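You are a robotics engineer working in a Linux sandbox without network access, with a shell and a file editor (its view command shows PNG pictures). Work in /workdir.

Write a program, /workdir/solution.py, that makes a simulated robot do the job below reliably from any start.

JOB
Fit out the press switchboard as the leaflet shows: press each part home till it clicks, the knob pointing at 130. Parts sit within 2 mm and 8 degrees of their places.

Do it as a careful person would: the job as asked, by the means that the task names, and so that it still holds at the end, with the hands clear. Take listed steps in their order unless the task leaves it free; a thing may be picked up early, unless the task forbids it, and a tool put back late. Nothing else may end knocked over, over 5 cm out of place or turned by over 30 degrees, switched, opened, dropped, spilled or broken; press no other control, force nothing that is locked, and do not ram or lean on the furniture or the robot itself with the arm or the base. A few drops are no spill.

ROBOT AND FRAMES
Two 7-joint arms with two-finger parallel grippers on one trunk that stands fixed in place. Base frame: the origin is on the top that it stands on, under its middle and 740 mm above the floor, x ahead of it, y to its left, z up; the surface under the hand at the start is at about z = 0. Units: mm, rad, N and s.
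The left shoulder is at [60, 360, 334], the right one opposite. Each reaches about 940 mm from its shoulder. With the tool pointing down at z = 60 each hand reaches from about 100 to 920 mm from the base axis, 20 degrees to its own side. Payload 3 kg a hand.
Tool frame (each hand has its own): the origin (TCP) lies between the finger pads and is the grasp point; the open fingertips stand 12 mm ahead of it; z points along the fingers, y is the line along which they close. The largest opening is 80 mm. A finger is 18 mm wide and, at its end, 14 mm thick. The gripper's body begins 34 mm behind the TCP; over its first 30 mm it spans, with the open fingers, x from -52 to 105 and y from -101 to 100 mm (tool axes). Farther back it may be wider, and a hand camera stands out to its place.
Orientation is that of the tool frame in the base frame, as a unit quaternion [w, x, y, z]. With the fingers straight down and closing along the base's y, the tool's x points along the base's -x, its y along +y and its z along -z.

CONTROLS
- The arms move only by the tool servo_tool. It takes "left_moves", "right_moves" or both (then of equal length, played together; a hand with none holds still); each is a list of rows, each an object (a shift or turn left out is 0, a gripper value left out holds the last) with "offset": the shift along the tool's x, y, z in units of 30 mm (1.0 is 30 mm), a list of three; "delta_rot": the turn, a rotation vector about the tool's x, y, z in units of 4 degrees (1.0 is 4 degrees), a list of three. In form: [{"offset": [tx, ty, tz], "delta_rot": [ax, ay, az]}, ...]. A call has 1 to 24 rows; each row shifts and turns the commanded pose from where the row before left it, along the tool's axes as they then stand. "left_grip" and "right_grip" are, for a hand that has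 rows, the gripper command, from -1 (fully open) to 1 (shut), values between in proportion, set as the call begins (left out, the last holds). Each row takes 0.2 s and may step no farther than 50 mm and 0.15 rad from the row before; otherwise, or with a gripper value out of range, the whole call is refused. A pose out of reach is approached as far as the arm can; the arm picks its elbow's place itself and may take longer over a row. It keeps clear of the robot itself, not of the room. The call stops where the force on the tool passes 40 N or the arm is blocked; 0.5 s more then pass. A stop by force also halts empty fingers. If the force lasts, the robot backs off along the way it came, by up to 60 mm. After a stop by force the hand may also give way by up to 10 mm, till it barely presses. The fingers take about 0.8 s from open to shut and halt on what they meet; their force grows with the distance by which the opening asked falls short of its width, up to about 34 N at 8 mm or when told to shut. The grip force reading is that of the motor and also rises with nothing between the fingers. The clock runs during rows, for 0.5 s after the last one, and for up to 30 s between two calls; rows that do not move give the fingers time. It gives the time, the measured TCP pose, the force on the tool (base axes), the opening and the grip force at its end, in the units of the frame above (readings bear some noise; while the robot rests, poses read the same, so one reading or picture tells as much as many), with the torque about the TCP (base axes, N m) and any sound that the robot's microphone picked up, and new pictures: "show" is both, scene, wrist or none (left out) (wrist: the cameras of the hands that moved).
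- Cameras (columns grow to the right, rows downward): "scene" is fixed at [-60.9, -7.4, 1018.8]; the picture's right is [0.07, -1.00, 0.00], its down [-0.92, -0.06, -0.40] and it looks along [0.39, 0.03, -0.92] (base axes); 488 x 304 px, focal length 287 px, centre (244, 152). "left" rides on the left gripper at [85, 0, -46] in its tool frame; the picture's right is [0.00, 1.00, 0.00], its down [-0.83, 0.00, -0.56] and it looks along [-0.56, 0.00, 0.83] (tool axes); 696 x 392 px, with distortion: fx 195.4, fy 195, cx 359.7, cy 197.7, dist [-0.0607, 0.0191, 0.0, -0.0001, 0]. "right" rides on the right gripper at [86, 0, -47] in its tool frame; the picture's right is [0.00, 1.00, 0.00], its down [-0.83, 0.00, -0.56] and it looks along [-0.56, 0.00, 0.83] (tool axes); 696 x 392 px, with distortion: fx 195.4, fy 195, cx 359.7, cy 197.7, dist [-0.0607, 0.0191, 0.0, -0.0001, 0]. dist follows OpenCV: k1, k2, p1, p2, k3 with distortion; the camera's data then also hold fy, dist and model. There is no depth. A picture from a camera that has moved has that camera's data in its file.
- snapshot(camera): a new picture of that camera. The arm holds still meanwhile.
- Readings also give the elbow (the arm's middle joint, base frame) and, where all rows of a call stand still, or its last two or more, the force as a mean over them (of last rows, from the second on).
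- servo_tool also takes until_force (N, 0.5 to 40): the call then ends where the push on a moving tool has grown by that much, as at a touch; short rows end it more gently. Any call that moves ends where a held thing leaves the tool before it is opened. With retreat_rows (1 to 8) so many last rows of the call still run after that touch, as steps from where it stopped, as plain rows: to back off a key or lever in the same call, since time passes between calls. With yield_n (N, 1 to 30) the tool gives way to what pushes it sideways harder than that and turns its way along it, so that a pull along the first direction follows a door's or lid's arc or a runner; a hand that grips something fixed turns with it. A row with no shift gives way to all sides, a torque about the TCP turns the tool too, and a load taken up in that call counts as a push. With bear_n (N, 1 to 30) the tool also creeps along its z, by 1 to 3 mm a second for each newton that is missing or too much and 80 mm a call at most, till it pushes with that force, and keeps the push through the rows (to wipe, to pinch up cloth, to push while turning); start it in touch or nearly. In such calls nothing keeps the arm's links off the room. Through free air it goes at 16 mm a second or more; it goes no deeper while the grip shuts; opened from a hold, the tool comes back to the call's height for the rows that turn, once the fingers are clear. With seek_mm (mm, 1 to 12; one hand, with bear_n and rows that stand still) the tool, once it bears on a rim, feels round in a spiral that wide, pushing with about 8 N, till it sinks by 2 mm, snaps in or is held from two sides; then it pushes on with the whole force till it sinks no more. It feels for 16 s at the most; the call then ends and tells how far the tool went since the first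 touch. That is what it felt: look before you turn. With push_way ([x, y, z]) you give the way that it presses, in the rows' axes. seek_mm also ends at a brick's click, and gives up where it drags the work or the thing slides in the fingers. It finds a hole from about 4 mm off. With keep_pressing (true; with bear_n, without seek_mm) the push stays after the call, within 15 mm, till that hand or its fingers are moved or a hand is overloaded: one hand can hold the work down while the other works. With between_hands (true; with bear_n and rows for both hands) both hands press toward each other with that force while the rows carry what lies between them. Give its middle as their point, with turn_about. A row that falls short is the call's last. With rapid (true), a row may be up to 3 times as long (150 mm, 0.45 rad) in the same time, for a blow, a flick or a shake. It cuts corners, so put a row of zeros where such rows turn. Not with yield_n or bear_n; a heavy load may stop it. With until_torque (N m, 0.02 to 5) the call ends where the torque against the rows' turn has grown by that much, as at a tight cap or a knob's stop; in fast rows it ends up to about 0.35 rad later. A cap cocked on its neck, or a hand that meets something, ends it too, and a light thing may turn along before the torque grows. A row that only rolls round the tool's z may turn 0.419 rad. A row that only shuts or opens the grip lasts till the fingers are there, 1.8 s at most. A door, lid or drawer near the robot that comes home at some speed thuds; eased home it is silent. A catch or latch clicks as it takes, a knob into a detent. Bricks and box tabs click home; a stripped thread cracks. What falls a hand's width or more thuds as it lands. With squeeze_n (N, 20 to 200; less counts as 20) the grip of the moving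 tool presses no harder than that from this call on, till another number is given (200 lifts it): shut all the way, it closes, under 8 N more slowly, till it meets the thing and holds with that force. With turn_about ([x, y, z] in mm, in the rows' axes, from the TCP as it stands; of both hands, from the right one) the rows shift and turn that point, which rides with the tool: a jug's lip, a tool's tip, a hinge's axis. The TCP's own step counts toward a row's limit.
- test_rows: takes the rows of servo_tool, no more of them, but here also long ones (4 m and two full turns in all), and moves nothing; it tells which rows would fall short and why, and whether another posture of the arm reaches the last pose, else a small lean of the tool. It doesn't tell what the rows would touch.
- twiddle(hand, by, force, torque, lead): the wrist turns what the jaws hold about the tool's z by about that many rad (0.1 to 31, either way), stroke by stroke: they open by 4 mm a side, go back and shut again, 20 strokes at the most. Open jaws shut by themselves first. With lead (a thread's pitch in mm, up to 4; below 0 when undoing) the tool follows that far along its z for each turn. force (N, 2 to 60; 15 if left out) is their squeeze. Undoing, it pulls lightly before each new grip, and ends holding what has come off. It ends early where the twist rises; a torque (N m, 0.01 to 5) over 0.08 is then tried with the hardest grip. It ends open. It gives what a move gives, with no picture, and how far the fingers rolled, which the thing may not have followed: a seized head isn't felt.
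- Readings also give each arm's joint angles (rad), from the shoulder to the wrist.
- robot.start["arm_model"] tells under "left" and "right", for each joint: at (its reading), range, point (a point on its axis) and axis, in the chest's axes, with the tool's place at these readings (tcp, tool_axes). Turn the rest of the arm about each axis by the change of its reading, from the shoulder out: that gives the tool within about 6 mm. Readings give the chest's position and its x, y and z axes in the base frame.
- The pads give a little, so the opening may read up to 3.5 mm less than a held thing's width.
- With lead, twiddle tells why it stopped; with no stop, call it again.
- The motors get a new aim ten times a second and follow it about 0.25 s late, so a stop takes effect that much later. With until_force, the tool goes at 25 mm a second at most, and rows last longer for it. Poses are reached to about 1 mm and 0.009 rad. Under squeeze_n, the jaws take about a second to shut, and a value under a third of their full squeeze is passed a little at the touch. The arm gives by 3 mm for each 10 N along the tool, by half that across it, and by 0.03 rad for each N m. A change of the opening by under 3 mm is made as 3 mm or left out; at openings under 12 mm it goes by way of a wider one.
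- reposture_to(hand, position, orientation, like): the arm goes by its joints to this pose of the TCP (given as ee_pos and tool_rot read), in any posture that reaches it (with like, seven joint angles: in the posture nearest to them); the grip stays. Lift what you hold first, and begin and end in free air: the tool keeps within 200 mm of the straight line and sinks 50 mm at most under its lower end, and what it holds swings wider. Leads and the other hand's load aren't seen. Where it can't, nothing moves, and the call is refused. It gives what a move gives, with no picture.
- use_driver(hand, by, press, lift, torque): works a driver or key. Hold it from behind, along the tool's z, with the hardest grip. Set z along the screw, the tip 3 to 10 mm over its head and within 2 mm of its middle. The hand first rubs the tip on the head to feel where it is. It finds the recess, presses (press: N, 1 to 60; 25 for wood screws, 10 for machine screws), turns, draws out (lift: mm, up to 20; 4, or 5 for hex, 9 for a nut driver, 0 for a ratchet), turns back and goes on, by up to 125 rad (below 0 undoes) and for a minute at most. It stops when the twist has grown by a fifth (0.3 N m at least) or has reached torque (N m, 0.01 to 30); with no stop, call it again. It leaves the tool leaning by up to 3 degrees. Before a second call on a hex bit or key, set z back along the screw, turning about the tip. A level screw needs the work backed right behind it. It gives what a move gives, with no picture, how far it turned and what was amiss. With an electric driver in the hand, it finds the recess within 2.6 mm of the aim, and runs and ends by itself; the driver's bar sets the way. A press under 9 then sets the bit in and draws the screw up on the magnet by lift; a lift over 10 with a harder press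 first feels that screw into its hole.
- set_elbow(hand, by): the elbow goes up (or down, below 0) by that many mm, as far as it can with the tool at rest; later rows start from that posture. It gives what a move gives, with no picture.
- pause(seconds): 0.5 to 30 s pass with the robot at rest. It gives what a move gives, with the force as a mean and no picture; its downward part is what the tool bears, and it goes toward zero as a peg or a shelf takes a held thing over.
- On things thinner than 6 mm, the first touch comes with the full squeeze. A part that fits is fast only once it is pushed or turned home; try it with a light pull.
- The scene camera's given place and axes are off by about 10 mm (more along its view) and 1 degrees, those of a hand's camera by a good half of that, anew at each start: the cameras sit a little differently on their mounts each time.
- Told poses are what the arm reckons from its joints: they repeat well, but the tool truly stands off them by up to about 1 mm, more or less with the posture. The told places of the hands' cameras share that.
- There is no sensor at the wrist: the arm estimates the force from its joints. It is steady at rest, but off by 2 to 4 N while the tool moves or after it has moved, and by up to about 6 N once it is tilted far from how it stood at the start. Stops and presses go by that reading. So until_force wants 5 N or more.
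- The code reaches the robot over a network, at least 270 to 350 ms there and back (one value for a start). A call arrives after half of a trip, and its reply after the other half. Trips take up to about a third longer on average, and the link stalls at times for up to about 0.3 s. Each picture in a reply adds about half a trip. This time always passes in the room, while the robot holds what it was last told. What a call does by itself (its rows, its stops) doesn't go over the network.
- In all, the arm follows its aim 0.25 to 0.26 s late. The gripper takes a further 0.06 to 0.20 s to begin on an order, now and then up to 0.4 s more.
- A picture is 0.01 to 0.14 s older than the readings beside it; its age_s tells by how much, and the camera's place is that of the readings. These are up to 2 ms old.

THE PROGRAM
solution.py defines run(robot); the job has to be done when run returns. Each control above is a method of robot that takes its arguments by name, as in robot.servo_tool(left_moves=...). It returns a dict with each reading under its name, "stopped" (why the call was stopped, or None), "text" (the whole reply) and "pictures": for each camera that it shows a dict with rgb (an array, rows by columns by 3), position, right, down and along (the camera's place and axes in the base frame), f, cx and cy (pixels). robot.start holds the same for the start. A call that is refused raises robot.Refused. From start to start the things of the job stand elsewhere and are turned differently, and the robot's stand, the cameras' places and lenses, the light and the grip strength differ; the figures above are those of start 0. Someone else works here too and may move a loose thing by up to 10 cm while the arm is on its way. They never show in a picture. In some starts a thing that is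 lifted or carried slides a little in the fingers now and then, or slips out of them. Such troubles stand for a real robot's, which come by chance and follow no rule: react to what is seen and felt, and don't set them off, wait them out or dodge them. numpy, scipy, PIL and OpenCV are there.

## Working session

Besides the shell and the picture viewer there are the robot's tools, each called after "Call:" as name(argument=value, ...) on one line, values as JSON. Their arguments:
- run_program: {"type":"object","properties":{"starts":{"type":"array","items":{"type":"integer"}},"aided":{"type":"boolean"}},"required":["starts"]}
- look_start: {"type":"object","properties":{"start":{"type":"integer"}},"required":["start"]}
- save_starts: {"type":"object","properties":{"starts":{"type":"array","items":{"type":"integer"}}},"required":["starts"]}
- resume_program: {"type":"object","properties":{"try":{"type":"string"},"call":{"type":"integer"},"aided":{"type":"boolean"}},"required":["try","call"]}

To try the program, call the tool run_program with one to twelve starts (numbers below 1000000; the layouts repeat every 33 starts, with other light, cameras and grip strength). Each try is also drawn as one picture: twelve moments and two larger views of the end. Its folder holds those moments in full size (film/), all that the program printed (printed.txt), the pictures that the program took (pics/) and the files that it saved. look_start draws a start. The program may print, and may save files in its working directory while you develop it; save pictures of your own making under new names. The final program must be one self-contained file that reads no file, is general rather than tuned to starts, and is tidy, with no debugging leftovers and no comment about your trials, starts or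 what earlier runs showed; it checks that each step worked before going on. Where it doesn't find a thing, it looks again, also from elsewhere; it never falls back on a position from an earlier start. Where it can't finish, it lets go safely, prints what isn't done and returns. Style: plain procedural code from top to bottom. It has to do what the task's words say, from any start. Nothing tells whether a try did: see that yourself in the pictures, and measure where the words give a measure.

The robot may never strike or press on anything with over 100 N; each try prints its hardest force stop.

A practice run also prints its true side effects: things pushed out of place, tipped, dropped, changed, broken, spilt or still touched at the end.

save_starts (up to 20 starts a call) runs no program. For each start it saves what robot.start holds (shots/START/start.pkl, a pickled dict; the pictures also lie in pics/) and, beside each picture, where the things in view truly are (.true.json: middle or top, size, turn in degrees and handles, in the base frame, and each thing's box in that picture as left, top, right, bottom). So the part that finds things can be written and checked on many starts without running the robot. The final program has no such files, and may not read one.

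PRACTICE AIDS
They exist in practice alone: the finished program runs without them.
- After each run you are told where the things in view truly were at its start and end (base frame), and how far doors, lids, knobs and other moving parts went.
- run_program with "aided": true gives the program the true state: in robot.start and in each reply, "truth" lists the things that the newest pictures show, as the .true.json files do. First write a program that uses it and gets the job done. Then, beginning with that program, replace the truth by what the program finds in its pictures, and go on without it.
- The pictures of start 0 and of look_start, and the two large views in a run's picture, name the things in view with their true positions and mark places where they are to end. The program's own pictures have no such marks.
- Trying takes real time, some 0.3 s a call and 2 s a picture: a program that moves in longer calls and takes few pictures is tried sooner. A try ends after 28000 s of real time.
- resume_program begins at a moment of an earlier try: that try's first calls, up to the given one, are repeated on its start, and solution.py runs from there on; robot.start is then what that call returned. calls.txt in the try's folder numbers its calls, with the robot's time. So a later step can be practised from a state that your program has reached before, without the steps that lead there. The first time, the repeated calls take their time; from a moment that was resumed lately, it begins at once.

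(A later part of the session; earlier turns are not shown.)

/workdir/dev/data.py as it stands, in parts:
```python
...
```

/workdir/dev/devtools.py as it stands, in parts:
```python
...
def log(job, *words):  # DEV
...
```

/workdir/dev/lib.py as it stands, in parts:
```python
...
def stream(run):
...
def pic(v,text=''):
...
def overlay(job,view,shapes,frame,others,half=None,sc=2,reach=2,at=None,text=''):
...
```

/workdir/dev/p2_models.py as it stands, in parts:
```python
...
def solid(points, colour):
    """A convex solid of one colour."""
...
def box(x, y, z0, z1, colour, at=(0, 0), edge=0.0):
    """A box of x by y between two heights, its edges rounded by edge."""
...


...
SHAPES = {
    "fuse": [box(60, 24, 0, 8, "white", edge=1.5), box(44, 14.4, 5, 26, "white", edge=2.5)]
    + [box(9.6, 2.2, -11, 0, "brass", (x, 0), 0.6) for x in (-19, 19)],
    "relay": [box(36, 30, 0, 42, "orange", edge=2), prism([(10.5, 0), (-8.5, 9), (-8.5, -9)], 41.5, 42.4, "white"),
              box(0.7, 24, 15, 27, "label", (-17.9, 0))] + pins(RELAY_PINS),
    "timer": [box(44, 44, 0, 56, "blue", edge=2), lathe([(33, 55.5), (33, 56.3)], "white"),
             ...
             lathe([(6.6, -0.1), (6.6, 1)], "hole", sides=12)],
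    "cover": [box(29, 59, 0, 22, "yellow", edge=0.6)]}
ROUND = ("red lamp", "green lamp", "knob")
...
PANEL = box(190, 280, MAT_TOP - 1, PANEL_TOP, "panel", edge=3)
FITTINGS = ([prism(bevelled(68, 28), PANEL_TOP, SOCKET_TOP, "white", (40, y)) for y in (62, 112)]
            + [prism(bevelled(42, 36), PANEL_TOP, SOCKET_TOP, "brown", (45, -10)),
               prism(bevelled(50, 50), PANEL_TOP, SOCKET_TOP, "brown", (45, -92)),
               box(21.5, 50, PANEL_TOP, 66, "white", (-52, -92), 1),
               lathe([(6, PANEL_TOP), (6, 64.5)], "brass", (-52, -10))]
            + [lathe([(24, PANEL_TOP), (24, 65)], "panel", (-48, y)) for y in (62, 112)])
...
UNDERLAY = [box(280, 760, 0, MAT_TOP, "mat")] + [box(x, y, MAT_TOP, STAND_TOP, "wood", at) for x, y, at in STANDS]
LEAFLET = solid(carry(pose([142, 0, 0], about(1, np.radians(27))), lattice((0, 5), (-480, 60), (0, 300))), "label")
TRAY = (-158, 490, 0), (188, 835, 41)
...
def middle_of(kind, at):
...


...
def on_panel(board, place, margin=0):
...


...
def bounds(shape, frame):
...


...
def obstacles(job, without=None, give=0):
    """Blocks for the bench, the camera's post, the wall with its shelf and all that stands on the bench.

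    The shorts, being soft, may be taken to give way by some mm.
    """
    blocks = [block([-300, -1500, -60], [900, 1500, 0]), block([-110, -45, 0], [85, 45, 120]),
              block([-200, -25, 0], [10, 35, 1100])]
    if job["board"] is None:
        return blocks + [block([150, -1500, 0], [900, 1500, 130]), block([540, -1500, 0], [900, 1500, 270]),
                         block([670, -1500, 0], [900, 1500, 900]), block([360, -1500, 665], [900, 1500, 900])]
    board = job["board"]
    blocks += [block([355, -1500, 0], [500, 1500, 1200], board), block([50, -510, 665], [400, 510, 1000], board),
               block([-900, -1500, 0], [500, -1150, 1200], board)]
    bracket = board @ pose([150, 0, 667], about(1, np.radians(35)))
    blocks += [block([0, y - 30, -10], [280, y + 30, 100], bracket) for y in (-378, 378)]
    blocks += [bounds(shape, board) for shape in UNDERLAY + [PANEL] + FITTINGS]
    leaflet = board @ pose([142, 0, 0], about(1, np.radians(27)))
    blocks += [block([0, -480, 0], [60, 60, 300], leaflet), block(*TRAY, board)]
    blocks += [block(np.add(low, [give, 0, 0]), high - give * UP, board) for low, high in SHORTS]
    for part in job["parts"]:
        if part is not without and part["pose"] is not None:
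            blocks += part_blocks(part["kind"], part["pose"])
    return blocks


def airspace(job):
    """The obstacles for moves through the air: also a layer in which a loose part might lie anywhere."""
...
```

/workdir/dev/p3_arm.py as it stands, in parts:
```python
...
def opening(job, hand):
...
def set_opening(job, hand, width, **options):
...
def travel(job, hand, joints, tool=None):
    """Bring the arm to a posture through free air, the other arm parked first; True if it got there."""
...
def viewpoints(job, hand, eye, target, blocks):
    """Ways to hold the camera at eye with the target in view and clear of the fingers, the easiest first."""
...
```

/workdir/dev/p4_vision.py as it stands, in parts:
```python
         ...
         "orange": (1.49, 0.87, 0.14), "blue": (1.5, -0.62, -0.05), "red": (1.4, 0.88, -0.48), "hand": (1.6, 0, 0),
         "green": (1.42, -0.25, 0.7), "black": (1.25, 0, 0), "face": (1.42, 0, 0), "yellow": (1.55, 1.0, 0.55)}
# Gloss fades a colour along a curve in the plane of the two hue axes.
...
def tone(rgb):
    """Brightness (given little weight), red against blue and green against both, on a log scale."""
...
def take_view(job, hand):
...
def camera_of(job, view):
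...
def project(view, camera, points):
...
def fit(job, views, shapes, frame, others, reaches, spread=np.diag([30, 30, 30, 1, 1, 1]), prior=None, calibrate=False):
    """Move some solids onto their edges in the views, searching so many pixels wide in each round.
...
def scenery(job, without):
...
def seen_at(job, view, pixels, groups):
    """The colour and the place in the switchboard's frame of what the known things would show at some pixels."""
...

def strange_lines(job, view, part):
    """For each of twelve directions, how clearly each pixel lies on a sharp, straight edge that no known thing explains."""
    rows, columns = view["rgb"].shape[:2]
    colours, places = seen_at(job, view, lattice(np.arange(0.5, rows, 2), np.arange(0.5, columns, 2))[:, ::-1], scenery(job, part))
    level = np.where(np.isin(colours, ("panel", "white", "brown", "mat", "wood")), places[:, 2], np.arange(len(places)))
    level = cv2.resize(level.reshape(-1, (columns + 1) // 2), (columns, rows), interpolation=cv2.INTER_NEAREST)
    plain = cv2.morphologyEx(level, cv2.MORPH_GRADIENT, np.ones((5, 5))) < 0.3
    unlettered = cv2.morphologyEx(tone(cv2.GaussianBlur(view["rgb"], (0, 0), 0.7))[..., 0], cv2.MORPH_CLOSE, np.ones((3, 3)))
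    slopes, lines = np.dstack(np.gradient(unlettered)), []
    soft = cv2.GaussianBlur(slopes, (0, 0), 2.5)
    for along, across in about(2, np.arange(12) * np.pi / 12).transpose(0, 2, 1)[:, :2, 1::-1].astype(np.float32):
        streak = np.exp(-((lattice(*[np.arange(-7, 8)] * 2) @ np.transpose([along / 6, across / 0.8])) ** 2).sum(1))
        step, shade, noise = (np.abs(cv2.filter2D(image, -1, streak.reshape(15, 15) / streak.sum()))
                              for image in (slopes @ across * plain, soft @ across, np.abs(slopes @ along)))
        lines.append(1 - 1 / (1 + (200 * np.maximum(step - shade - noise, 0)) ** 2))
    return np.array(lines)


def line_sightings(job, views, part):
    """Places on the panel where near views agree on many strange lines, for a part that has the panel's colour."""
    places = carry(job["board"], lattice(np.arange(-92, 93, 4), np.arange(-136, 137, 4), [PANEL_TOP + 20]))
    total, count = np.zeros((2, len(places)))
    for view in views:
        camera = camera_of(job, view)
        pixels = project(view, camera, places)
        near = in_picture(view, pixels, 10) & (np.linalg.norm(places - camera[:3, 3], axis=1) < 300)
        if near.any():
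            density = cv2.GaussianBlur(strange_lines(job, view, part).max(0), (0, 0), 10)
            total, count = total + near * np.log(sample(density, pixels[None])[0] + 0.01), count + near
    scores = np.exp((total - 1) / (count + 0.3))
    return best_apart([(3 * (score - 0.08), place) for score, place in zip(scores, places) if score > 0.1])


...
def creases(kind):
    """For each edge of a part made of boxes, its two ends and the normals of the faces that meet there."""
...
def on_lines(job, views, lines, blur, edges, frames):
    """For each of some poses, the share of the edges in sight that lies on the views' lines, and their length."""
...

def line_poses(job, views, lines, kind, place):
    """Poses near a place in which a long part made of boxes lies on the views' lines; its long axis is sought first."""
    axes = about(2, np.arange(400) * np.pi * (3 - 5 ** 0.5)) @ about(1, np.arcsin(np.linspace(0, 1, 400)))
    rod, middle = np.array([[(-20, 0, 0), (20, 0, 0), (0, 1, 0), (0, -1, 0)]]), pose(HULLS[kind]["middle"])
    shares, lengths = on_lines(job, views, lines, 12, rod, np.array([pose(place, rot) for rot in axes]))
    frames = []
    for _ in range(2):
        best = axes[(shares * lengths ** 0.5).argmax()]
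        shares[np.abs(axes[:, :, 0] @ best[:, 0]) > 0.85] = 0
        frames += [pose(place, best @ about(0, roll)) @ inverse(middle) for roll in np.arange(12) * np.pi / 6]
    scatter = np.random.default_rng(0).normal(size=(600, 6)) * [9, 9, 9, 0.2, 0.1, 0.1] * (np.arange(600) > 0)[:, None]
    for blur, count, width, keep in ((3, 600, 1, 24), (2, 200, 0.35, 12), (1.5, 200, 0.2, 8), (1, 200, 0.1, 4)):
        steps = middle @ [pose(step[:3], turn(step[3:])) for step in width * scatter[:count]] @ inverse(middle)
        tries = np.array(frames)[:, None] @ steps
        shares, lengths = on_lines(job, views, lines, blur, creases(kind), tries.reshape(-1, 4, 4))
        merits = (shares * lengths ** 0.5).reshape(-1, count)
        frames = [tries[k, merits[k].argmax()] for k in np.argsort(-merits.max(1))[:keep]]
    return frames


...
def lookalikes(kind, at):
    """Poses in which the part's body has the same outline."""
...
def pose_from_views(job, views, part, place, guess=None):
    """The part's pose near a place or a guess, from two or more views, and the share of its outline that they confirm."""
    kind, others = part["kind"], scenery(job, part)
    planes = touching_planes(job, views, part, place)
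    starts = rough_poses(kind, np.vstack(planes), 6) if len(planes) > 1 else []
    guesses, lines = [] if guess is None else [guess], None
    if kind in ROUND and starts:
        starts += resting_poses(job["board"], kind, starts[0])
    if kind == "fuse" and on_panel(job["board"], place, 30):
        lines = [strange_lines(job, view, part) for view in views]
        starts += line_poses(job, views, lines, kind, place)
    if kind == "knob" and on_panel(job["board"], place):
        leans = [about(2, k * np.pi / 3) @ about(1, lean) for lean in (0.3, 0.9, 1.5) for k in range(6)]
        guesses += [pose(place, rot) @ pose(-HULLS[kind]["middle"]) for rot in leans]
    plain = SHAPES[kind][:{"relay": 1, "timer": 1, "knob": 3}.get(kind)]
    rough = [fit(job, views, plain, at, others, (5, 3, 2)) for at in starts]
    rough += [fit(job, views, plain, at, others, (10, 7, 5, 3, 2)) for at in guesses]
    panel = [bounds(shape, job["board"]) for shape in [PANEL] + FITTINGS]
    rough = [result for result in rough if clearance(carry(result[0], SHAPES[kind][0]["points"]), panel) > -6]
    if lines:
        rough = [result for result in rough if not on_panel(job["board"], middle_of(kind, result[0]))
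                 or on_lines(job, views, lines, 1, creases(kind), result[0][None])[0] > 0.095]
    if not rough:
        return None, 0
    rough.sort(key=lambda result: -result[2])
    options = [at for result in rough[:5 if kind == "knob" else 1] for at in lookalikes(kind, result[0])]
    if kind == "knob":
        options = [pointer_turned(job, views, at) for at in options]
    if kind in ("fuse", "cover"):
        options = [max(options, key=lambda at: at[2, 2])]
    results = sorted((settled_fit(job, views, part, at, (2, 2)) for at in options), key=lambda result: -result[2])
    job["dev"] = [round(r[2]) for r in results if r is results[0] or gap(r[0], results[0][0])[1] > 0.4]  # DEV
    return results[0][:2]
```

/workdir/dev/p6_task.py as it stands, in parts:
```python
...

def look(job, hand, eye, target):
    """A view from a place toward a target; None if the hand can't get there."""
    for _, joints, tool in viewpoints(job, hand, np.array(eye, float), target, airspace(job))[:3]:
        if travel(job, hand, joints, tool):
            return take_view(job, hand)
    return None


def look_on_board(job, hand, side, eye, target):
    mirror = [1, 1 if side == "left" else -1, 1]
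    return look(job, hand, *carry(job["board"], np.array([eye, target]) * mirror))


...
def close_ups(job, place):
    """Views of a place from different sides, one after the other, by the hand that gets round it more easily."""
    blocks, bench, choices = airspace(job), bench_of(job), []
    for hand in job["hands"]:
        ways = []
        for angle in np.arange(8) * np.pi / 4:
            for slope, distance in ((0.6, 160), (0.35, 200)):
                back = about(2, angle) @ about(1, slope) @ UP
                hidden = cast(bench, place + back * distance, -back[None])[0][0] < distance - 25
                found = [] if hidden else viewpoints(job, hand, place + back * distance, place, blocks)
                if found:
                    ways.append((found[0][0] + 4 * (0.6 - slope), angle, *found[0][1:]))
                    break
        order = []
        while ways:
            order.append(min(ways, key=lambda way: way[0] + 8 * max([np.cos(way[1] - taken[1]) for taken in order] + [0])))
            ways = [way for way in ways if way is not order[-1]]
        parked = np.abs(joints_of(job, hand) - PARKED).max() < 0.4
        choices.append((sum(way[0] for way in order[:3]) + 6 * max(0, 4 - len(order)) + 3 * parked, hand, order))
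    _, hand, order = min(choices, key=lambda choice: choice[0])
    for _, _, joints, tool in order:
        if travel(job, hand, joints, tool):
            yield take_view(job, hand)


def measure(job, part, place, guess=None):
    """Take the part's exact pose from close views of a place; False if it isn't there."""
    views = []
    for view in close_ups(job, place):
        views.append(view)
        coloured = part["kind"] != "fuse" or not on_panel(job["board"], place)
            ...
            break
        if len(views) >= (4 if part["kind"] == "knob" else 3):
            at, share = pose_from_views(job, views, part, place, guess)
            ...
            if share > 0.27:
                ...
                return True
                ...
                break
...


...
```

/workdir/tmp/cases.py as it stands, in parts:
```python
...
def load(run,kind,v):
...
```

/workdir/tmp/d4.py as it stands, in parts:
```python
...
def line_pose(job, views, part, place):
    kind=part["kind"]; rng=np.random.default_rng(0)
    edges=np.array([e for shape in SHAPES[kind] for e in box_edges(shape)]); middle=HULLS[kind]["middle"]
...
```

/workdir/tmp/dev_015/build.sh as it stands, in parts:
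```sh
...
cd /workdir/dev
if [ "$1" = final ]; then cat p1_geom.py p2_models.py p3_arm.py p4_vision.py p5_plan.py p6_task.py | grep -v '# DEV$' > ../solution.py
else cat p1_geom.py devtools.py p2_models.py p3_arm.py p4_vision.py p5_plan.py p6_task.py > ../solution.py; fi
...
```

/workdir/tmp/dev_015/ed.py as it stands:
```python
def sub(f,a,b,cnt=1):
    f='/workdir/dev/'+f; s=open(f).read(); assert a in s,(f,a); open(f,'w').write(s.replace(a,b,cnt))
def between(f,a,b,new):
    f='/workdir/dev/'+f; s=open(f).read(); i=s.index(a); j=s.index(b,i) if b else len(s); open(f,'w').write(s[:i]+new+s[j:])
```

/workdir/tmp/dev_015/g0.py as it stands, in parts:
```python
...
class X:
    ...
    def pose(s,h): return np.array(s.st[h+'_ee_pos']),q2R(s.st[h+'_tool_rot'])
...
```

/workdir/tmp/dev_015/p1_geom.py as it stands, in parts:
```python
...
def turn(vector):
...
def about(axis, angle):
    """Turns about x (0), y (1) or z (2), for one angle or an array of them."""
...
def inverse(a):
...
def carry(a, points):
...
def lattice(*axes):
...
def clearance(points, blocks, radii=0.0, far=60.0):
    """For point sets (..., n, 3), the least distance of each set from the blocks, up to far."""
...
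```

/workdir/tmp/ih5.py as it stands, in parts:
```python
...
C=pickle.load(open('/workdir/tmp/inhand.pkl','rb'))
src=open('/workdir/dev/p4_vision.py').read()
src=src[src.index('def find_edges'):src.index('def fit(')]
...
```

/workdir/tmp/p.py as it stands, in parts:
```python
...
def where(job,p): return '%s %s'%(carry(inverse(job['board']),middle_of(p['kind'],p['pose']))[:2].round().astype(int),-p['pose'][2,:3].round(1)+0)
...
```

View /workdir/tmp/a.png

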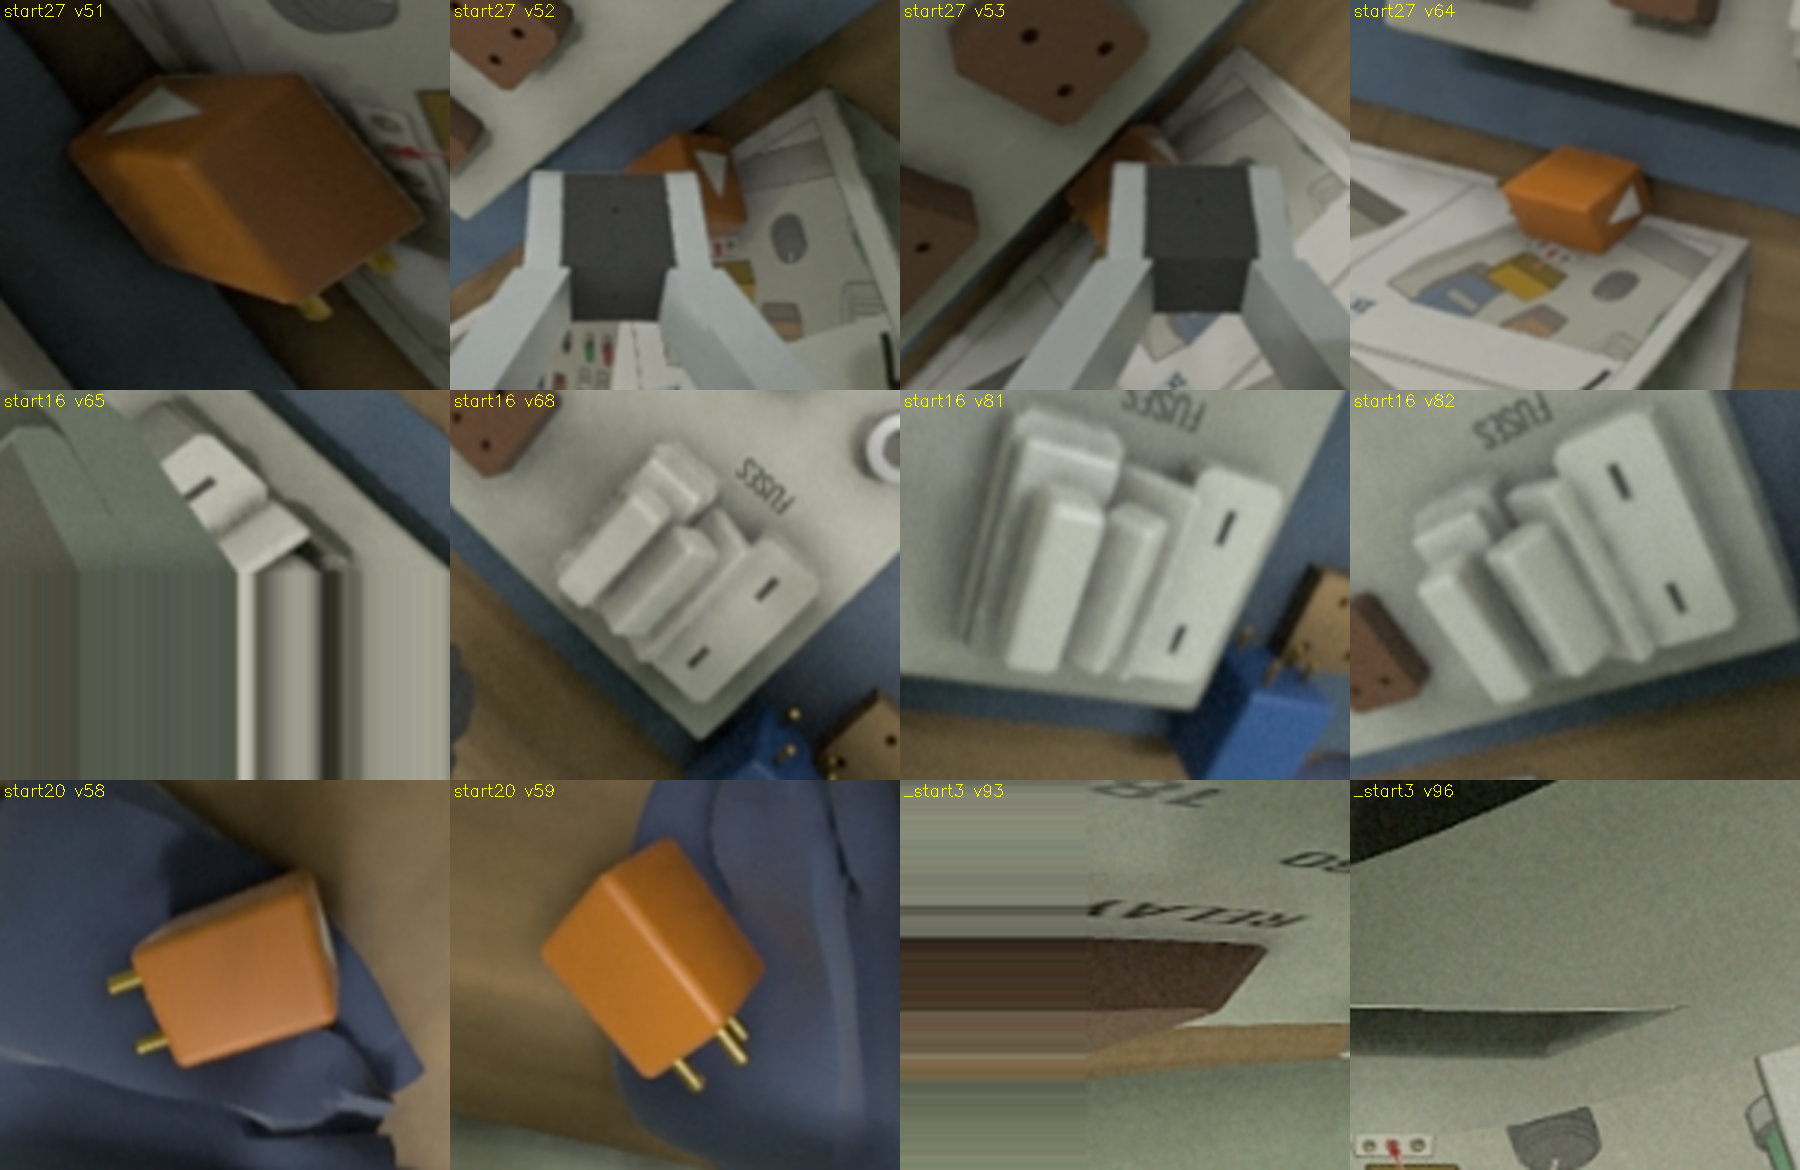

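```bash
cd /workdir; cat > tmp/l1.py <<'E'
import sys; sys.path.insert(0,'/workdir/dev')
from lib import *
import json
R=[]
for s in range(33):
    T={}
    for f in glob.glob('shots/%d/pics/*.true.json'%s):
        j=json.load(open(f)); 
        for t in (j if isinstance(j,list) else j.get('things',j.get('truth',[]))): T[t['name']]=t
    if 'switchboard leaflet' in T and 'press switchboard' in T:
        l=T['switchboard leaflet']; R.append([s,*(np.array(l['centre'])-T['press switchboard']['centre']),*l['size'],l.get('turn',l.get('yaw',0))])
print(l); R=np.array(R); print(len(R),R.min(0),R.max(0),R.mean(0))
S=stream('029_start16'); V=[S[k][0] for k in (81,82,83)]; job=S[81][1]; part=[p for p in job['parts'] if p['pose'] is None][0]
true=np.array([408,-333,68.]); place=carry(job['board'],[48,96,72])
lines=[strange_lines(job,v,part) for v in V]
for at in line_poses(job,V,lines,'fuse',place):
    f=fit(job,V,SHAPES['fuse'],at,scenery(job,part),(5,3,2))
    print(middle_of('fuse',at)-true,-at[2,:3],on_lines(job,V,lines,1,creases('fuse'),at[None])[0],'fit',middle_of('fuse',f[0])-true,np.round(f[1:],2),on_lines(job,V,lines,1,creases('fuse'),f[0][None])[0])
for vs in (range(65,69),range(65,78),range(87,99)): print([(round(s,2),carry(inverse(job['board']),p)[:2]) for s,p in line_sightings(job,[S[k][0] for k in vs],part)])
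ims=[]
for v,l in zip(V,lines):
    c=project(v,camera_of(job,v),true); c=(float(c[0]),float(c[1]))
    ims.append(np.vstack([cv2.getRectSubPix(pic(v),(150,130),c),np.dstack([cv2.getRectSubPix((l.max(0)*255).astype(np.uint8),(150,130),c)]*3)]))
cv2.imwrite('tmp/a.png',cv2.resize(np.hstack(ims),None,fx=3,fy=3,interpolation=cv2.INTER_CUBIC)[...,::-1])
E
export OMP_NUM_THREADS=1 OPENBLAS_NUM_THREADS=1; python tmp/l1.py
```

```text
{'name': 'switchboard leaflet', 'centre': [619.0, -107.0, 133.0], 'size': [420.0, 193.0, 265.0], 'yaw': -90.0, 'tilt': 0, 'foot_top_z': [0.0, 265.0], 'box': [-51, 173, 293, 377]}
22 [   0.  245. -253.   92.  420.  193.  265.  -93.] [  31.  265. -162.   92.  420.  193.  265.  -88.] [  14.5   256.27 -204.23   92.    420.    193.    265.    -90.36]
[ 7.19  8.5  -9.14] [ 0.04 -1.   -0.08] [0.13] fit [ 9.25  5.1  -6.2 ] [  0.12 -62.1 ] [0.05]
[  6.24   6.89 -11.65] [ 0.15 -0.98 -0.1 ] [0.13] fit [  6.47   5.08 -13.2 ] [  0.12 -37.3 ] [0.07]
[  5.34   1.28 -10.96] [0.13 0.99 0.05] [0.12] fit [  5.31   1.25 -13.71] [  0.15 -24.64] [0.06]
[-2.77  0.75  5.51] [-0.07  0.91 -0.41] [0.12] fit [0.87 1.85 4.11] [  0.16 -42.13] [0.06]
[(np.float64(0.18), array([48., 92.]))]
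[(np.float64(0.19), array([48., 96.])), (np.float64(0.1), array([80., 92.]))]
[]
```

View /workdir/tmp/a.png

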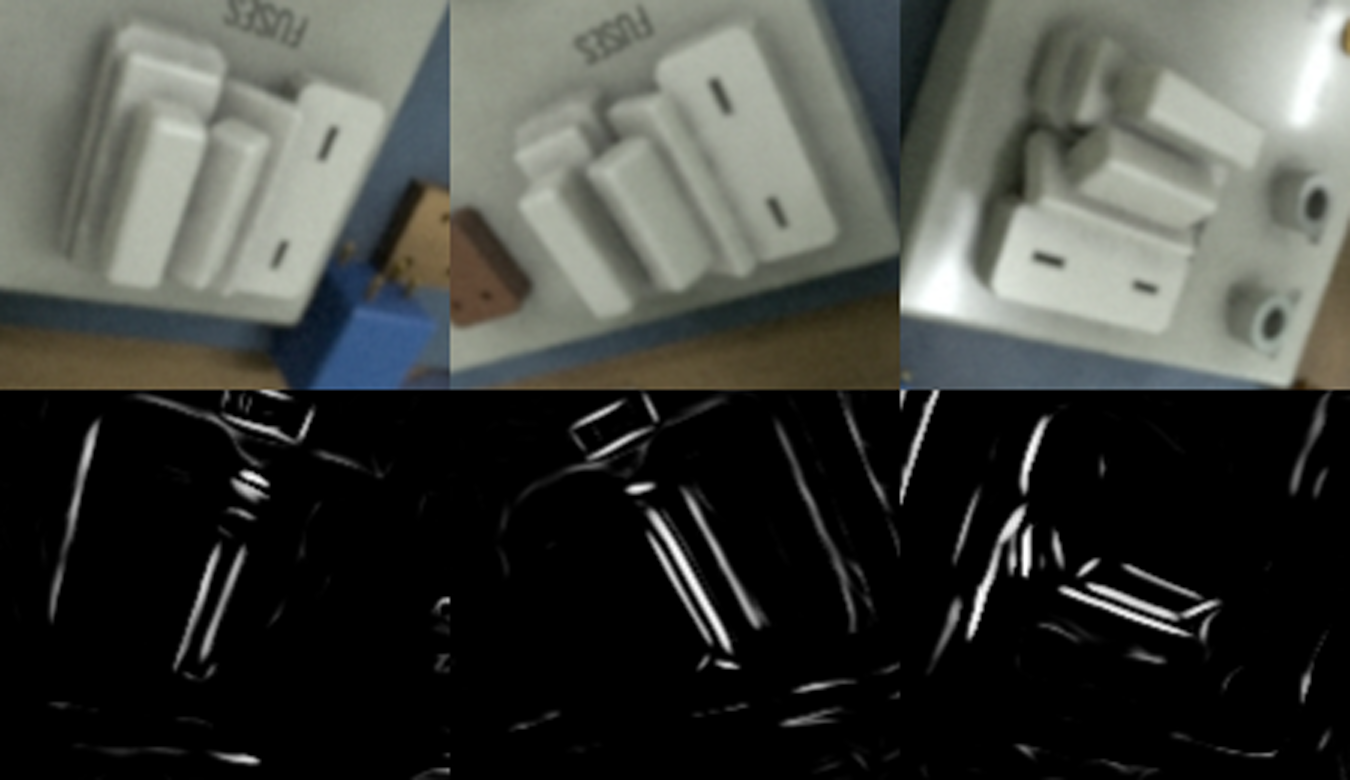

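```bash
cd /workdir; cat > tmp/l2.py <<'E'
import sys; sys.path.insert(0,'/workdir/tmp')
from d5 import *
S=stream('029_start16'); V=[S[k][0] for k in (81,82,83)]; job=S[81][1]; part=[p for p in job['parts'] if p['pose'] is None][0]
cases=[(job,part,V,np.array([407,-333,69.]),carry(job['board'],[48,96,72]))]
for k,d in enumerate(D):
    if d['kind']=='fuse' and k not in (4,10): cases.append((d['job'],d['part'],d['near'][:3],d['true'],d['true']+[9,-9,3]))
import inspect
src=open('dev/p4_vision.py').read()
def variant(name,*subs):
    s=src[src.index('def '+name):]; s=s[:s.index('\n\n\n')]
    for a,b in subs: assert a in s,a; s=s.replace(a,b)
    G=dict(NS); exec(s,G); return G[name]
for w in (0.0,0.4,1.0)[int(sys.argv[1])::2]:
  sl=variant('strange_lines',('lines.append(1 - 1 / (1 + (200 * np.maximum(step - shade - noise, 0)) ** 2))','lines.append((1 - 1 / (1 + (200 * np.maximum(step - shade - noise, 0)) ** 2))*(%f+%f*plain).astype(np.float32))'%(w,1-w)),('@ across * plain','@ across'))
  lp=variant('line_poses',('merits = (shares * lengths ** 0.5)','''sunk = clearance(np.einsum("nij,kj->nki", tries.reshape(-1, 4, 4)[:, :3], np.c_[PTS, np.ones(len(PTS))]), BL, far=0)
        merits = (shares * np.exp(sunk * np.abs(sunk) / (4 + 2 * blur) ** 2) * lengths ** 0.5)'''))
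  print('w',w)
  for job,part,V,true,place in cases[:6]:
    lp.__globals__['BL']=obstacles(job,part); lp.__globals__['PTS']=creases('fuse')[:,:2].mean(1)
    lines=[sl(job,v,part) for v in V]; strict=[strange_lines(job,v,part) for v in V]; out=[]
    for at in lp(job,V,lines,'fuse',place)[:3]:
        out+=['|',round(np.linalg.norm(middle_of('fuse',at)-true),1),*[round(on_lines(job,V,l,1,creases('fuse'),at[None])[0][0],2) for l in (lines,strict)]]
        if true[0]==407:
            f=fit(job,V,SHAPES['fuse'],at,scenery(job,part),(2,2)); print('   ',middle_of('fuse',at)-true,-at[2,:3],'fit',middle_of('fuse',f[0])-true,np.round(f[1:],2))
    print(*out)
E
export OMP_NUM_THREADS=1 OPENBLAS_NUM_THREADS=1; python tmp/l2.py 0 > tmp/o1.txt 2>&1 & python tmp/l2.py 1 > tmp/o2.txt 2>&1; wait; cat tmp/o1.txt tmp/o2.txt
```

```text
w 0.0
    [-0.7   0.74  5.74] [-0.03  0.92 -0.4 ] fit [0.18 0.63 7.64] [  0.11 -73.79]
    [1.23 0.81 5.32] [-0.01  0.92 -0.38] fit [1.46 0.64 4.99] [  0.13 -60.93]
    [ 5.32 -0.7   3.33] [-0.   -0.35  0.94] fit [5.4  0.26 2.46] [  0.08 -87.12]
| 5.8 0.13 0.12 | 5.5 0.12 0.11 | 6.3 0.12 0.11
| 1.2 0.29 0.25 | 1.4 0.26 0.24 | 1.9 0.22 0.19
| 1.3 0.2 0.19 | 11.3 0.18 0.18 | 7.5 0.17 0.17
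| 1.9 0.22 0.21 | 6.2 0.21 0.21 | 10.9 0.2 0.19
| 1.3 0.28 0.26 | 6.2 0.22 0.21 | 11.1 0.2 0.19
| 1.1 0.26 0.23 | 1.7 0.24 0.22 | 2.3 0.22 0.2
w 1.0
    [-8.1  -1.81  5.29] [ 0.14 -0.12  0.98] fit [-7.34  0.15  3.41] [  0.07 -99.7 ]
    [ 8.75 -1.94  6.94] [ 0.09 -0.14  0.99] fit [ 9.25 -1.57  6.19] [   0.09 -101.5 ]
    [ 1.33 -0.62  0.68] [ 0.07 -0.52 -0.85] fit [ 1.66 -0.08 -1.49] [ 0.53 44.44]
| 9.8 0.23 0.08 | 11.3 0.23 0.09 | 1.6 0.23 0.09
| 1.8 0.35 0.25 | 1.5 0.34 0.25 | 1.6 0.27 0.19
| 10.6 0.25 0.16 | 13.3 0.25 0.13 | 11.3 0.23 0.14
| 1.2 0.33 0.23 | 1.8 0.33 0.23 | 10.9 0.25 0.19
| 0.7 0.35 0.25 | 11.6 0.29 0.18 | 6.7 0.29 0.2
| 0.7 0.34 0.23 | 4.2 0.26 0.16 | 12.3 0.24 0.16
w 0.4
    [-0.46 -2.19  7.82] [0.14 0.04 0.99] fit [-0.82 -1.02  8.48] [  0.14 -77.07]
    [-2.09 -0.81  6.19] [-0.04 -0.31  0.95] fit [-2.21 -0.04  8.25] [  0.07 -99.  ]
    [-0.24  9.31 13.53] [ 0.13 -0.17 -0.98] fit [-0.61 10.01 13.65] [ 0.28 -0.76]
| 8.1 0.16 0.1 | 6.6 0.15 0.09 | 16.4 0.14 0.09
| 1.2 0.31 0.25 | 1.8 0.31 0.25 | 4.1 0.24 0.2
| 2.7 0.24 0.2 | 2.3 0.21 0.18 | 12.6 0.19 0.16
| 1.2 0.28 0.23 | 10.9 0.22 0.19 | 6.2 0.23 0.21
| 0.7 0.3 0.25 | 6.7 0.25 0.2 | 11.1 0.23 0.19
| 1.3 0.29 0.23 | 0.9 0.27 0.22 | 10.6 0.2 0.17
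```

```bash
cd /workdir; python - <<'E'
s=open('tmp/l2.py').read()
s=s[:s.index("  print('w',w)")]
s=s.replace("lp=variant('line_poses',","lp=variant('line_poses',('(2, 200, 0.35, 12), (1.5, 200, 0.2, 8), (1, 200, 0.1, 4)','(2, 150, 0.35, 24), (1.2, 150, 0.17, 24)'),").replace("(0.0,0.4,1.0)","(0.0,0.5,1.0,.75)")
s+='''  print('w',w)
  for job,part,V,true,place in cases[:1]*4+cases[1:]:
    place=place+rng.normal(0,3,3)
    lp.__globals__['BL']=obstacles(job,part); lp.__globals__['PTS']=creases('fuse')[:,:2].mean(1)
    lines=[sl(job,v,part) for v in V]; strict=[strange_lines(job,v,part) for v in V]; out=[]
    for n,at in enumerate(lp(job,V,lines,'fuse',place)):
        f=fit(job,V,SHAPES['fuse'],at,scenery(job,part),(5,3,2))
        out.append((round(f[2]),round(f[1],2),n,round(np.linalg.norm(middle_of('fuse',f[0])-true),1),round(on_lines(job,V,strict,1,creases('fuse'),f[0][None])[0][0],2)))
    print(' ',[tuple(map(float,o)) for o in sorted(out)[::-1][:2]])
'''
open('tmp/l2.py','w').write(s.replace("import inspect","rng=np.random.default_rng(0)"))
E
export OMP_NUM_THREADS=1 OPENBLAS_NUM_THREADS=1; time python tmp/l2.py 0 > tmp/o1.txt 2>&1 & python tmp/l2.py 1 > tmp/o2.txt 2>&1; wait; paste tmp/o1.txt tmp/o2.txt | sed 's/\.0,/,/g'
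```

```text
w 0.0	w 0.5
  [(45, 0.54, 5, 2.3, 0.09), (38, 0.47, 13, 2.2, 0.08)]	  [(46, 0.54, 4, 2.2, 0.08), (44, 0.53, 7, 2.3, 0.08)]
  [(7, 0.3, 14, 2.7, 0.06), (0, 0.28, 7, 7.2, 0.07)]	  [(45, 0.53, 1, 2.3, 0.09), (41, 0.51, 13, 2.1, 0.09)]
  [(45, 0.53, 6, 2.3, 0.09), (45, 0.53, 3, 2.3, 0.09)]	  [(46, 0.54, 5, 2.3, 0.09), (13, 0.32, 8, 16.9, 0.04)]
  [(45, 0.53, 7, 2.3, 0.09), (-5, 0.25, 5, 1.8, 0.06)]	  [(2, 0.28, 5, 1.8, 0.09), (-8, 0.26, 3, 16.6, 0.06)]
  [(162, 0.57, 1, 0.8, 0.26), (162, 0.56, 0, 0.8, 0.26)]	  [(162, 0.56, 0, 0.8, 0.26), (153, 0.55, 4, 0.8, 0.26)]
  [(176, 0.51, 0, 1, 0.25), (-37, 0.24, 6, 14.1, 0.13)]	  [(176, 0.51, 0, 1, 0.25), (175, 0.51, 1, 1, 0.25)]
  [(143, 0.5, 4, 1.4, 0.23), (141, 0.5, 0, 1.4, 0.23)]	  [(140, 0.5, 1, 1.4, 0.23), (140, 0.5, 0, 1.4, 0.23)]
  [(169, 0.55, 0, 0.5, 0.25), (169, 0.54, 1, 0.5, 0.25)]	  [(169, 0.55, 0, 0.5, 0.25), (51, 0.36, 1, 8.6, 0.18)]
  [(215, 0.6, 1, 0.5, 0.23), (214, 0.59, 0, 0.5, 0.23)]	  [(215, 0.6, 1, 0.5, 0.23), (214, 0.59, 0, 0.5, 0.23)]
  [(219, 0.6, 2, 0.6, 0.18), (217, 0.6, 1, 0.6, 0.18)]	  [(220, 0.6, 0, 0.6, 0.18), (219, 0.6, 1, 0.6, 0.18)]
  [(144, 0.54, 1, 0.6, 0.24), (144, 0.54, 0, 0.6, 0.24)]	  [(144, 0.54, 1, 0.6, 0.24), (144, 0.54, 0, 0.6, 0.24)]
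  [(191, 0.54, 0, 0.7, 0.27), (190, 0.54, 1, 0.7, 0.27)]	  [(191, 0.54, 0, 0.7, 0.28), (190, 0.54, 7, 0.6, 0.27)]
  [(13, 0.31, 4, 1.3, 0.22), (13, 0.31, 3, 1.3, 0.22)]	  [(15, 0.31, 5, 1.3, 0.22), (13, 0.31, 3, 1.3, 0.22)]
  [(199, 0.59, 0, 1.7, 0.38), (198, 0.59, 1, 1.7, 0.38)]	  [(199, 0.59, 0, 1.7, 0.38), (198, 0.59, 1, 1.7, 0.38)]
w 1.0	w 0.75
  [(46, 0.53, 2, 2.3, 0.08), (8, 0.31, 4, 16.9, 0.04)]	  [(46, 0.53, 2, 2.3, 0.08), (45, 0.53, 7, 2.3, 0.09)]
  [(45, 0.53, 3, 2.3, 0.09), (-4, 0.25, 6, 7.3, 0.07)]	  [(45, 0.53, 4, 2.3, 0.09), (-4, 0.25, 5, 7.3, 0.07)]
  [(46, 0.54, 1, 2.3, 0.09), (14, 0.32, 4, 16.9, 0.04)]	  [(46, 0.54, 3, 2.3, 0.09), (46, 0.53, 1, 2.3, 0.09)]
  [(44, 0.53, 5, 2.3, 0.09), (15, 0.32, 2, 16.9, 0.04)]	  [(44, 0.53, 5, 2.3, 0.09), (15, 0.32, 3, 16.9, 0.04)]
  [(162, 0.57, 1, 0.8, 0.26), (162, 0.56, 0, 0.8, 0.26)]	  [(163, 0.56, 1, 0.8, 0.26), (162, 0.56, 0, 0.8, 0.26)]
  [(177, 0.51, 1, 1, 0.25), (176, 0.51, 0, 1, 0.25)]	  [(177, 0.51, 1, 1, 0.25), (176, 0.51, 0, 1, 0.25)]
  [(143, 0.51, 2, 1.4, 0.23), (141, 0.5, 1, 1.4, 0.23)]	  [(143, 0.51, 2, 1.4, 0.23), (141, 0.5, 1, 1.4, 0.23)]
  [(169, 0.55, 16, 0.5, 0.25), (168, 0.54, 0, 0.5, 0.25)]	  [(169, 0.55, 13, 0.5, 0.25), (168, 0.54, 0, 0.5, 0.25)]
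  [(213, 0.59, 1, 0.5, 0.23), (213, 0.59, 0, 0.5, 0.23)]	  [(213, 0.59, 1, 0.5, 0.23), (213, 0.59, 0, 0.5, 0.23)]
  [(221, 0.6, 4, 0.5, 0.18), (220, 0.6, 9, 0.5, 0.18)]	  [(221, 0.6, 4, 0.5, 0.18), (220, 0.6, 9, 0.5, 0.18)]
  [(144, 0.54, 5, 0.6, 0.24), (144, 0.54, 1, 0.6, 0.24)]	  [(144, 0.54, 1, 0.6, 0.24), (144, 0.54, 0, 0.6, 0.24)]
  [(192, 0.54, 1, 0.7, 0.27), (191, 0.54, 0, 0.7, 0.27)]	  [(191, 0.54, 1, 0.7, 0.28), (191, 0.54, 0, 0.7, 0.27)]
  [(15, 0.31, 3, 1.3, 0.22), (15, 0.31, 1, 1.3, 0.22)]	  [(13, 0.31, 2, 1.3, 0.22), (13, 0.31, 0, 1.3, 0.22)]
  [(199, 0.59, 1, 1.7, 0.38), (199, 0.59, 0, 1.7, 0.38)]	  [(199, 0.59, 1, 1.7, 0.38), (199, 0.59, 0, 1.7, 0.38)]
real	1m44.866s
user	1m41.085s
sys	0m2.796s
```

```bash
cd /workdir/dev; cat > /tmp/e1.py <<'E'
from ed import *
between('p4_vision.py','def strange_lines','def line_sightings','''def edgeless(job, view, part):
    """Where the known things show a level face with no edge near."""
    rows, columns = view["rgb"].shape[:2]
    pixels = lattice(np.arange(0.5, rows, 2), np.arange(0.5, columns, 2))[:, ::-1]
    colours, places = seen_at(job, view, pixels, scenery(job, part))
    level = np.where(np.isin(colours, ("panel", "white", "brown", "mat", "wood")), places[:, 2], np.arange(len(places)))
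    level = cv2.resize(level.reshape(-1, (columns + 1) // 2), (columns, rows), interpolation=cv2.INTER_NEAREST)
    return cv2.morphologyEx(level, cv2.MORPH_GRADIENT, np.ones((5, 5))) < 0.3


def lines_in(view):
    """For each of twelve directions, how clearly each pixel lies on a sharp, straight edge."""
    unlettered = cv2.morphologyEx(tone(cv2.GaussianBlur(view["rgb"], (0, 0), 0.7))[..., 0], cv2.MORPH_CLOSE, np.ones((3, 3)))
    slopes, lines = np.dstack(np.gradient(unlettered)), []
    soft = cv2.GaussianBlur(slopes, (0, 0), 2.5)
    for along, across in about(2, np.arange(12) * np.pi / 12).transpose(0, 2, 1)[:, :2, 1::-1].astype(np.float32):
        streak = np.exp(-((lattice(*[np.arange(-7, 8)] * 2) @ np.transpose([along / 6, across / 0.8])) ** 2).sum(1))
        step, shade, noise = (np.abs(cv2.filter2D(image, -1, streak.reshape(15, 15) / streak.sum()))
                              for image in (slopes @ across, soft @ across, np.abs(slopes @ along)))
        lines.append(1 - 1 / (1 + (200 * np.maximum(step - shade - noise, 0)) ** 2))
    return np.array(lines)


''')
sub('p4_vision.py','strange_lines(job, view, part).max(0)','lines_in(view).max(0) * edgeless(job, view, part)')
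sub('p4_vision.py','many strange lines, for a part that has the panel\'s colour','many unexplained lines, for a part of the panel\'s colour')
between('p4_vision.py','''    for blur, count, width, keep in''','''        frames = [tries''','''    for blur, count, width, keep in ((3, 600, 1, 24), (2, 150, 0.35, 24), (1.2, 150, 0.17, 12)):
        steps = middle @ [pose(step[:3], turn(step[3:])) for step in width * scatter[:count]] @ inverse(middle)
        tries = np.array(frames)[:, None] @ steps
        shares, lengths = on_lines(job, views, lines, blur, creases(kind), tries.reshape(-1, 4, 4))
        merits = (shares * lengths ** 0.5).reshape(-1, count) / np.exp((sunk_in(job, kind, tries) / (4 + 2 * blur)) ** 2)
''')
sub('p4_vision.py','''def line_poses(''','''def sunk_in(job, kind, frames):
    """How deep a part in some poses would stick in the switchboard."""
    points = creases(kind)[:, :2].mean(1) if kind == "fuse" else SHAPES[kind][0]["points"]
    placed = points @ np.swapaxes(frames[..., :3, :3], -1, -2) + frames[..., None, :3, 3]
    return -clearance(placed, [bounds(shape, job["board"]) for shape in [PANEL] + FITTINGS], far=0)


def line_poses(''')
sub('p4_vision.py','''creases(kind)[:, :2].mean(1) if''','''creases(kind)[:24, :2].mean(1) if''')
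sub('p4_vision.py','''lines = [strange_lines(job, view, part) for view in views]
        starts += line_poses(job, views, lines, kind, place)
''','''lines = [lines_in(view) for view in views]
        starts += line_poses(job, views, lines, kind, place)
        strange = [layers * edgeless(job, view, part) for view, layers in zip(views, lines)]
''')
sub('p4_vision.py','guesses, lines = [] if','guesses, strange = [] if')
between('p4_vision.py','''    panel = [bounds(shape, job["board"]) for shape in [PANEL] + FITTINGS]
    rough''','''    if not rough:''','''    rough = [result for result in rough if sunk_in(job, kind, result[0]) < 6]
    if strange:
        rough = [result for result in rough if not on_panel(job["board"], middle_of(kind, result[0]))
                 or on_lines(job, views, strange, 1, creases(kind), result[0][None])[0] > 0.055]
''')
# cover: open side
sub('p2_models.py','''"cover": [box(29, 59, 0, 22, "yellow", edge=0.6)]}''','''"cover": [box(29, 59, 0, 22, "yellow", edge=0.6), box(24.4, 54.4, -0.1, 1, "hollow")]}''')
sub('p4_vision.py','''"yellow": (1.55, 1.0, 0.55)}''','''"yellow": (1.55, 1.0, 0.55),
         "hollow": (1.4, 1.0, 0.55)}''')
sub('p4_vision.py','''{"relay": 1, "timer": 1, "knob": 3}''','''{"relay": 1, "timer": 1, "knob": 3, "cover": 1}''')
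sub('p4_vision.py','''    if kind in ("fuse", "cover"):
        options = [max(options, key=lambda at: at[2, 2])]
''','')
# leaflet
sub('p2_models.py','''LEAFLET = solid(carry(pose([142, 0, 0]''','''LEAFLET = solid(carry(pose([165, 0, 0]''')
sub('p2_models.py','''leaflet = board @ pose([142, 0, 0]''','''leaflet = board @ pose([142 + min(give, 22), 0, 0]''')
sub('p2_models.py','''    The shorts, being soft, may be taken to give way by some mm.''','''    The shorts and the leaflet, whose outlines are rough, may be taken to give way by some mm.''')
# looks
between('p6_task.py','def look(job','def look_on_board','''def view_from(job, hand, joints, tool):
    """A view from a pose of the tool, with the fingers out of the way; None if the hand can't get there."""
    if not travel(job, hand, joints, tool):
        return None
    if opening(job, hand) < 60:
        set_opening(job, hand, 80)
    return take_view(job, hand)


def look(job, hand, eye, target):
    """A view from a place toward a target; None if the hand can't get there."""
    ways = viewpoints(job, hand, np.array(eye, float), target, airspace(job))[:3]
    return next(filter(None, (view_from(job, hand, joints, tool) for _, joints, tool in ways)), None)


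''')
sub('p6_task.py','''    for _, _, joints, tool in order:
        if travel(job, hand, joints, tool):
            yield take_view(job, hand)
''','''    return filter(None, (view_from(job, hand, joints, tool) for _, _, joints, tool in order))
''')
sub('p6_task.py','''(4 if part["kind"] == "knob" else 3)''','''(3 if coloured and part["kind"] != "knob" else 4)''')
E
PYTHONPATH=. python /tmp/e1.py; cd ..; cat > tmp/c1.py <<'E'
import sys; sys.path.insert(0,'/workdir/dev')
from lib import *
import os
n=0
for f in sorted(glob.glob('runs/02[39]_*/log.txt'))[int(sys.argv[1])::2]:
    run=f.split('/')[1]; L=[l for l in open(f) if re.search(r'measured cover \w+ 0.[3-9]',l)]
    if not L: continue
    S=stream(run)
    for l in L[:3]:
        k=int(re.search(r'v(\d+)',l).group(1)); V=[S[j][0] for j in (k-2,k-1,k)]; job=S[k][1]; part=job['parts'][-1]
        place=carry(job['board'],np.array(re.findall(r'-?\d+\.\d*',l.split('array')[1])[:3],float))
        at,share=pose_from_views(job,V,part,place)
        print(run,k,round(share,2),-at[2,:3],job['dev'])
E
export OMP_NUM_THREADS=1 OPENBLAS_NUM_THREADS=1; python tmp/c1.py 0 > tmp/o1.txt 2>&1 & python tmp/c1.py 1 > tmp/o2.txt 2>&1; wait; cat tmp/o1.txt tmp/o2.txt
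```

```text
023_start0 37 0.43 [ 0. -0. -1.] [120, 120, -14, -14]
023_start2 40 0.61 [-0. -0. -1.] [264, 264, 95, 95]
023_start26 37 0.63 [-0. -0. -1.] [269, 269, 148, 148]
023_start31 37 0.53 [ 0. -0. -1.] [197, 197, 63, 63]
023_start5 36 0.55 [-0.  0. -1.] [207, 207, 87, 87]
023_start7 37 0.58 [-0.  0. -1.] [228, 228, 71, 71]
023_start7 139 0.57 [ 0. -0. -1.] [213, 213, 90, 90]
029_start1 37 0.5 [-0. -0. -1.] [187, 187, 50, 50]
029_start1 111 0.43 [-0.97  0.24 -0.02] [88, 88, 72, 72]
029_start1 115 0.56 [-1.  0.  0.] [232, 232, 209, 209]
029_start16 37 0.56 [-0.  0. -1.] [206, 206, 88, 88]
029_start20 37 0.55 [ 0.  0. -1.] [206, 206, 73, 73]
029_start25 37 0.63 [ 0. -0. -1.] [266, 266, 145, 145]
029_start28 37 0.56 [ 0.  0. -1.] [222, 222, 85, 85]
029_start28 188 0.49 [-0.99  0.    0.14] [121, 121, 96, 96]
029_start28 192 0.54 [-0.  0. -1.] [195, 195, 44, 44]
029_start30 37 0.57 [ 0. -0. -1.] [210, 210, 88, 88]
029_start30 102 0.38 [1.   0.   0.06] [46, 46, 43, 43]
029_start30 108 0.53 [-0.  0. -1.] [161, 161, 141, 141]
023_start1 37 0.58 [ 0. -0. -1.] [243, 243, 111, 111]
023_start1 82 0.6 [-0. -0. -1.] [284, 284, 134, 134]
023_start22 37 0.58 [ 0. -0. -1.] [222, 222, 97, 97]
023_start30 37 0.59 [-0.  0. -1.] [218, 218, 98, 98]
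023_start4 37 0.55 [ 0.  0. -1.] [205, 205, 76, 76]
023_start6 37 0.52 [-0.  0. -1.] [190, 190, 55, 55]
023_start8 37 0.57 [ 0.  0. -1.] [228, 228, 98, 98]
029_start12 38 0.55 [ 0. -0. -1.] [191, 191, 80, 80]
029_start12 131 0.61 [-0.  0. -1.] [241, 241, 127, 127]
029_start18 37 0.55 [ 0.  0. -1.] [202, 202, 87, 87]
029_start18 109 0.58 [ 0.  0. -1.] [203, 203, 85, 85]
029_start18 113 0.47 [-0. -0. -1.] [116, 116, 14, 14]
029_start22 37 0.57 [-0.  0. -1.] [215, 215, 90, 90]
029_start27 37 0.56 [ 0. -0. -1.] [232, 232, 102, 102]
029_start3 37 0.58 [-0.  0. -1.] [210, 210, 102, 102]
029_start7 37 0.58 [-0.  0. -1.] [226, 226, 70, 70]
029_start7 70 0.57 [ 0. -0. -1.] [215, 215, 59, 59]
```

```bash
cd /workdir; cat > tmp/c2.py <<'E'
import sys; sys.path.insert(0,'/workdir/dev')
from lib import *
ims=[]
for run,k in (('029_start30',174),('029_start30',102),('029_start1',115),('029_start28',188)):
    l=[l for l in open('runs/%s/log.txt'%run) if 'v%d]'%k in l and 'measured cover' in l][0]; S=stream(run)
    V=[S[j][0] for j in (k-2,k-1,k)]; job=S[k][1]; part=job['parts'][-1]
    place=carry(job['board'],np.array(re.findall(r'-?\d+\.\d*',l.split('array')[1])[:3],float))
    at,share=pose_from_views(job,V,part,place)
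    if k==174: at=lookalikes('cover',at)[2]
    ims+=[overlay(job,v,SHAPES['cover'],at,scenery(job,part),half=45,sc=5,text=str(k),at=middle_of('cover',at)) for v in V]
cv2.imwrite('tmp/a.png',np.vstack([np.hstack(ims[i:i+4]) for i in range(0,len(ims),4)])[...,::-1])
E
export OMP_NUM_THREADS=1 OPENBLAS_NUM_THREADS=1; python tmp/c2.py
```

```text
(no output)
```

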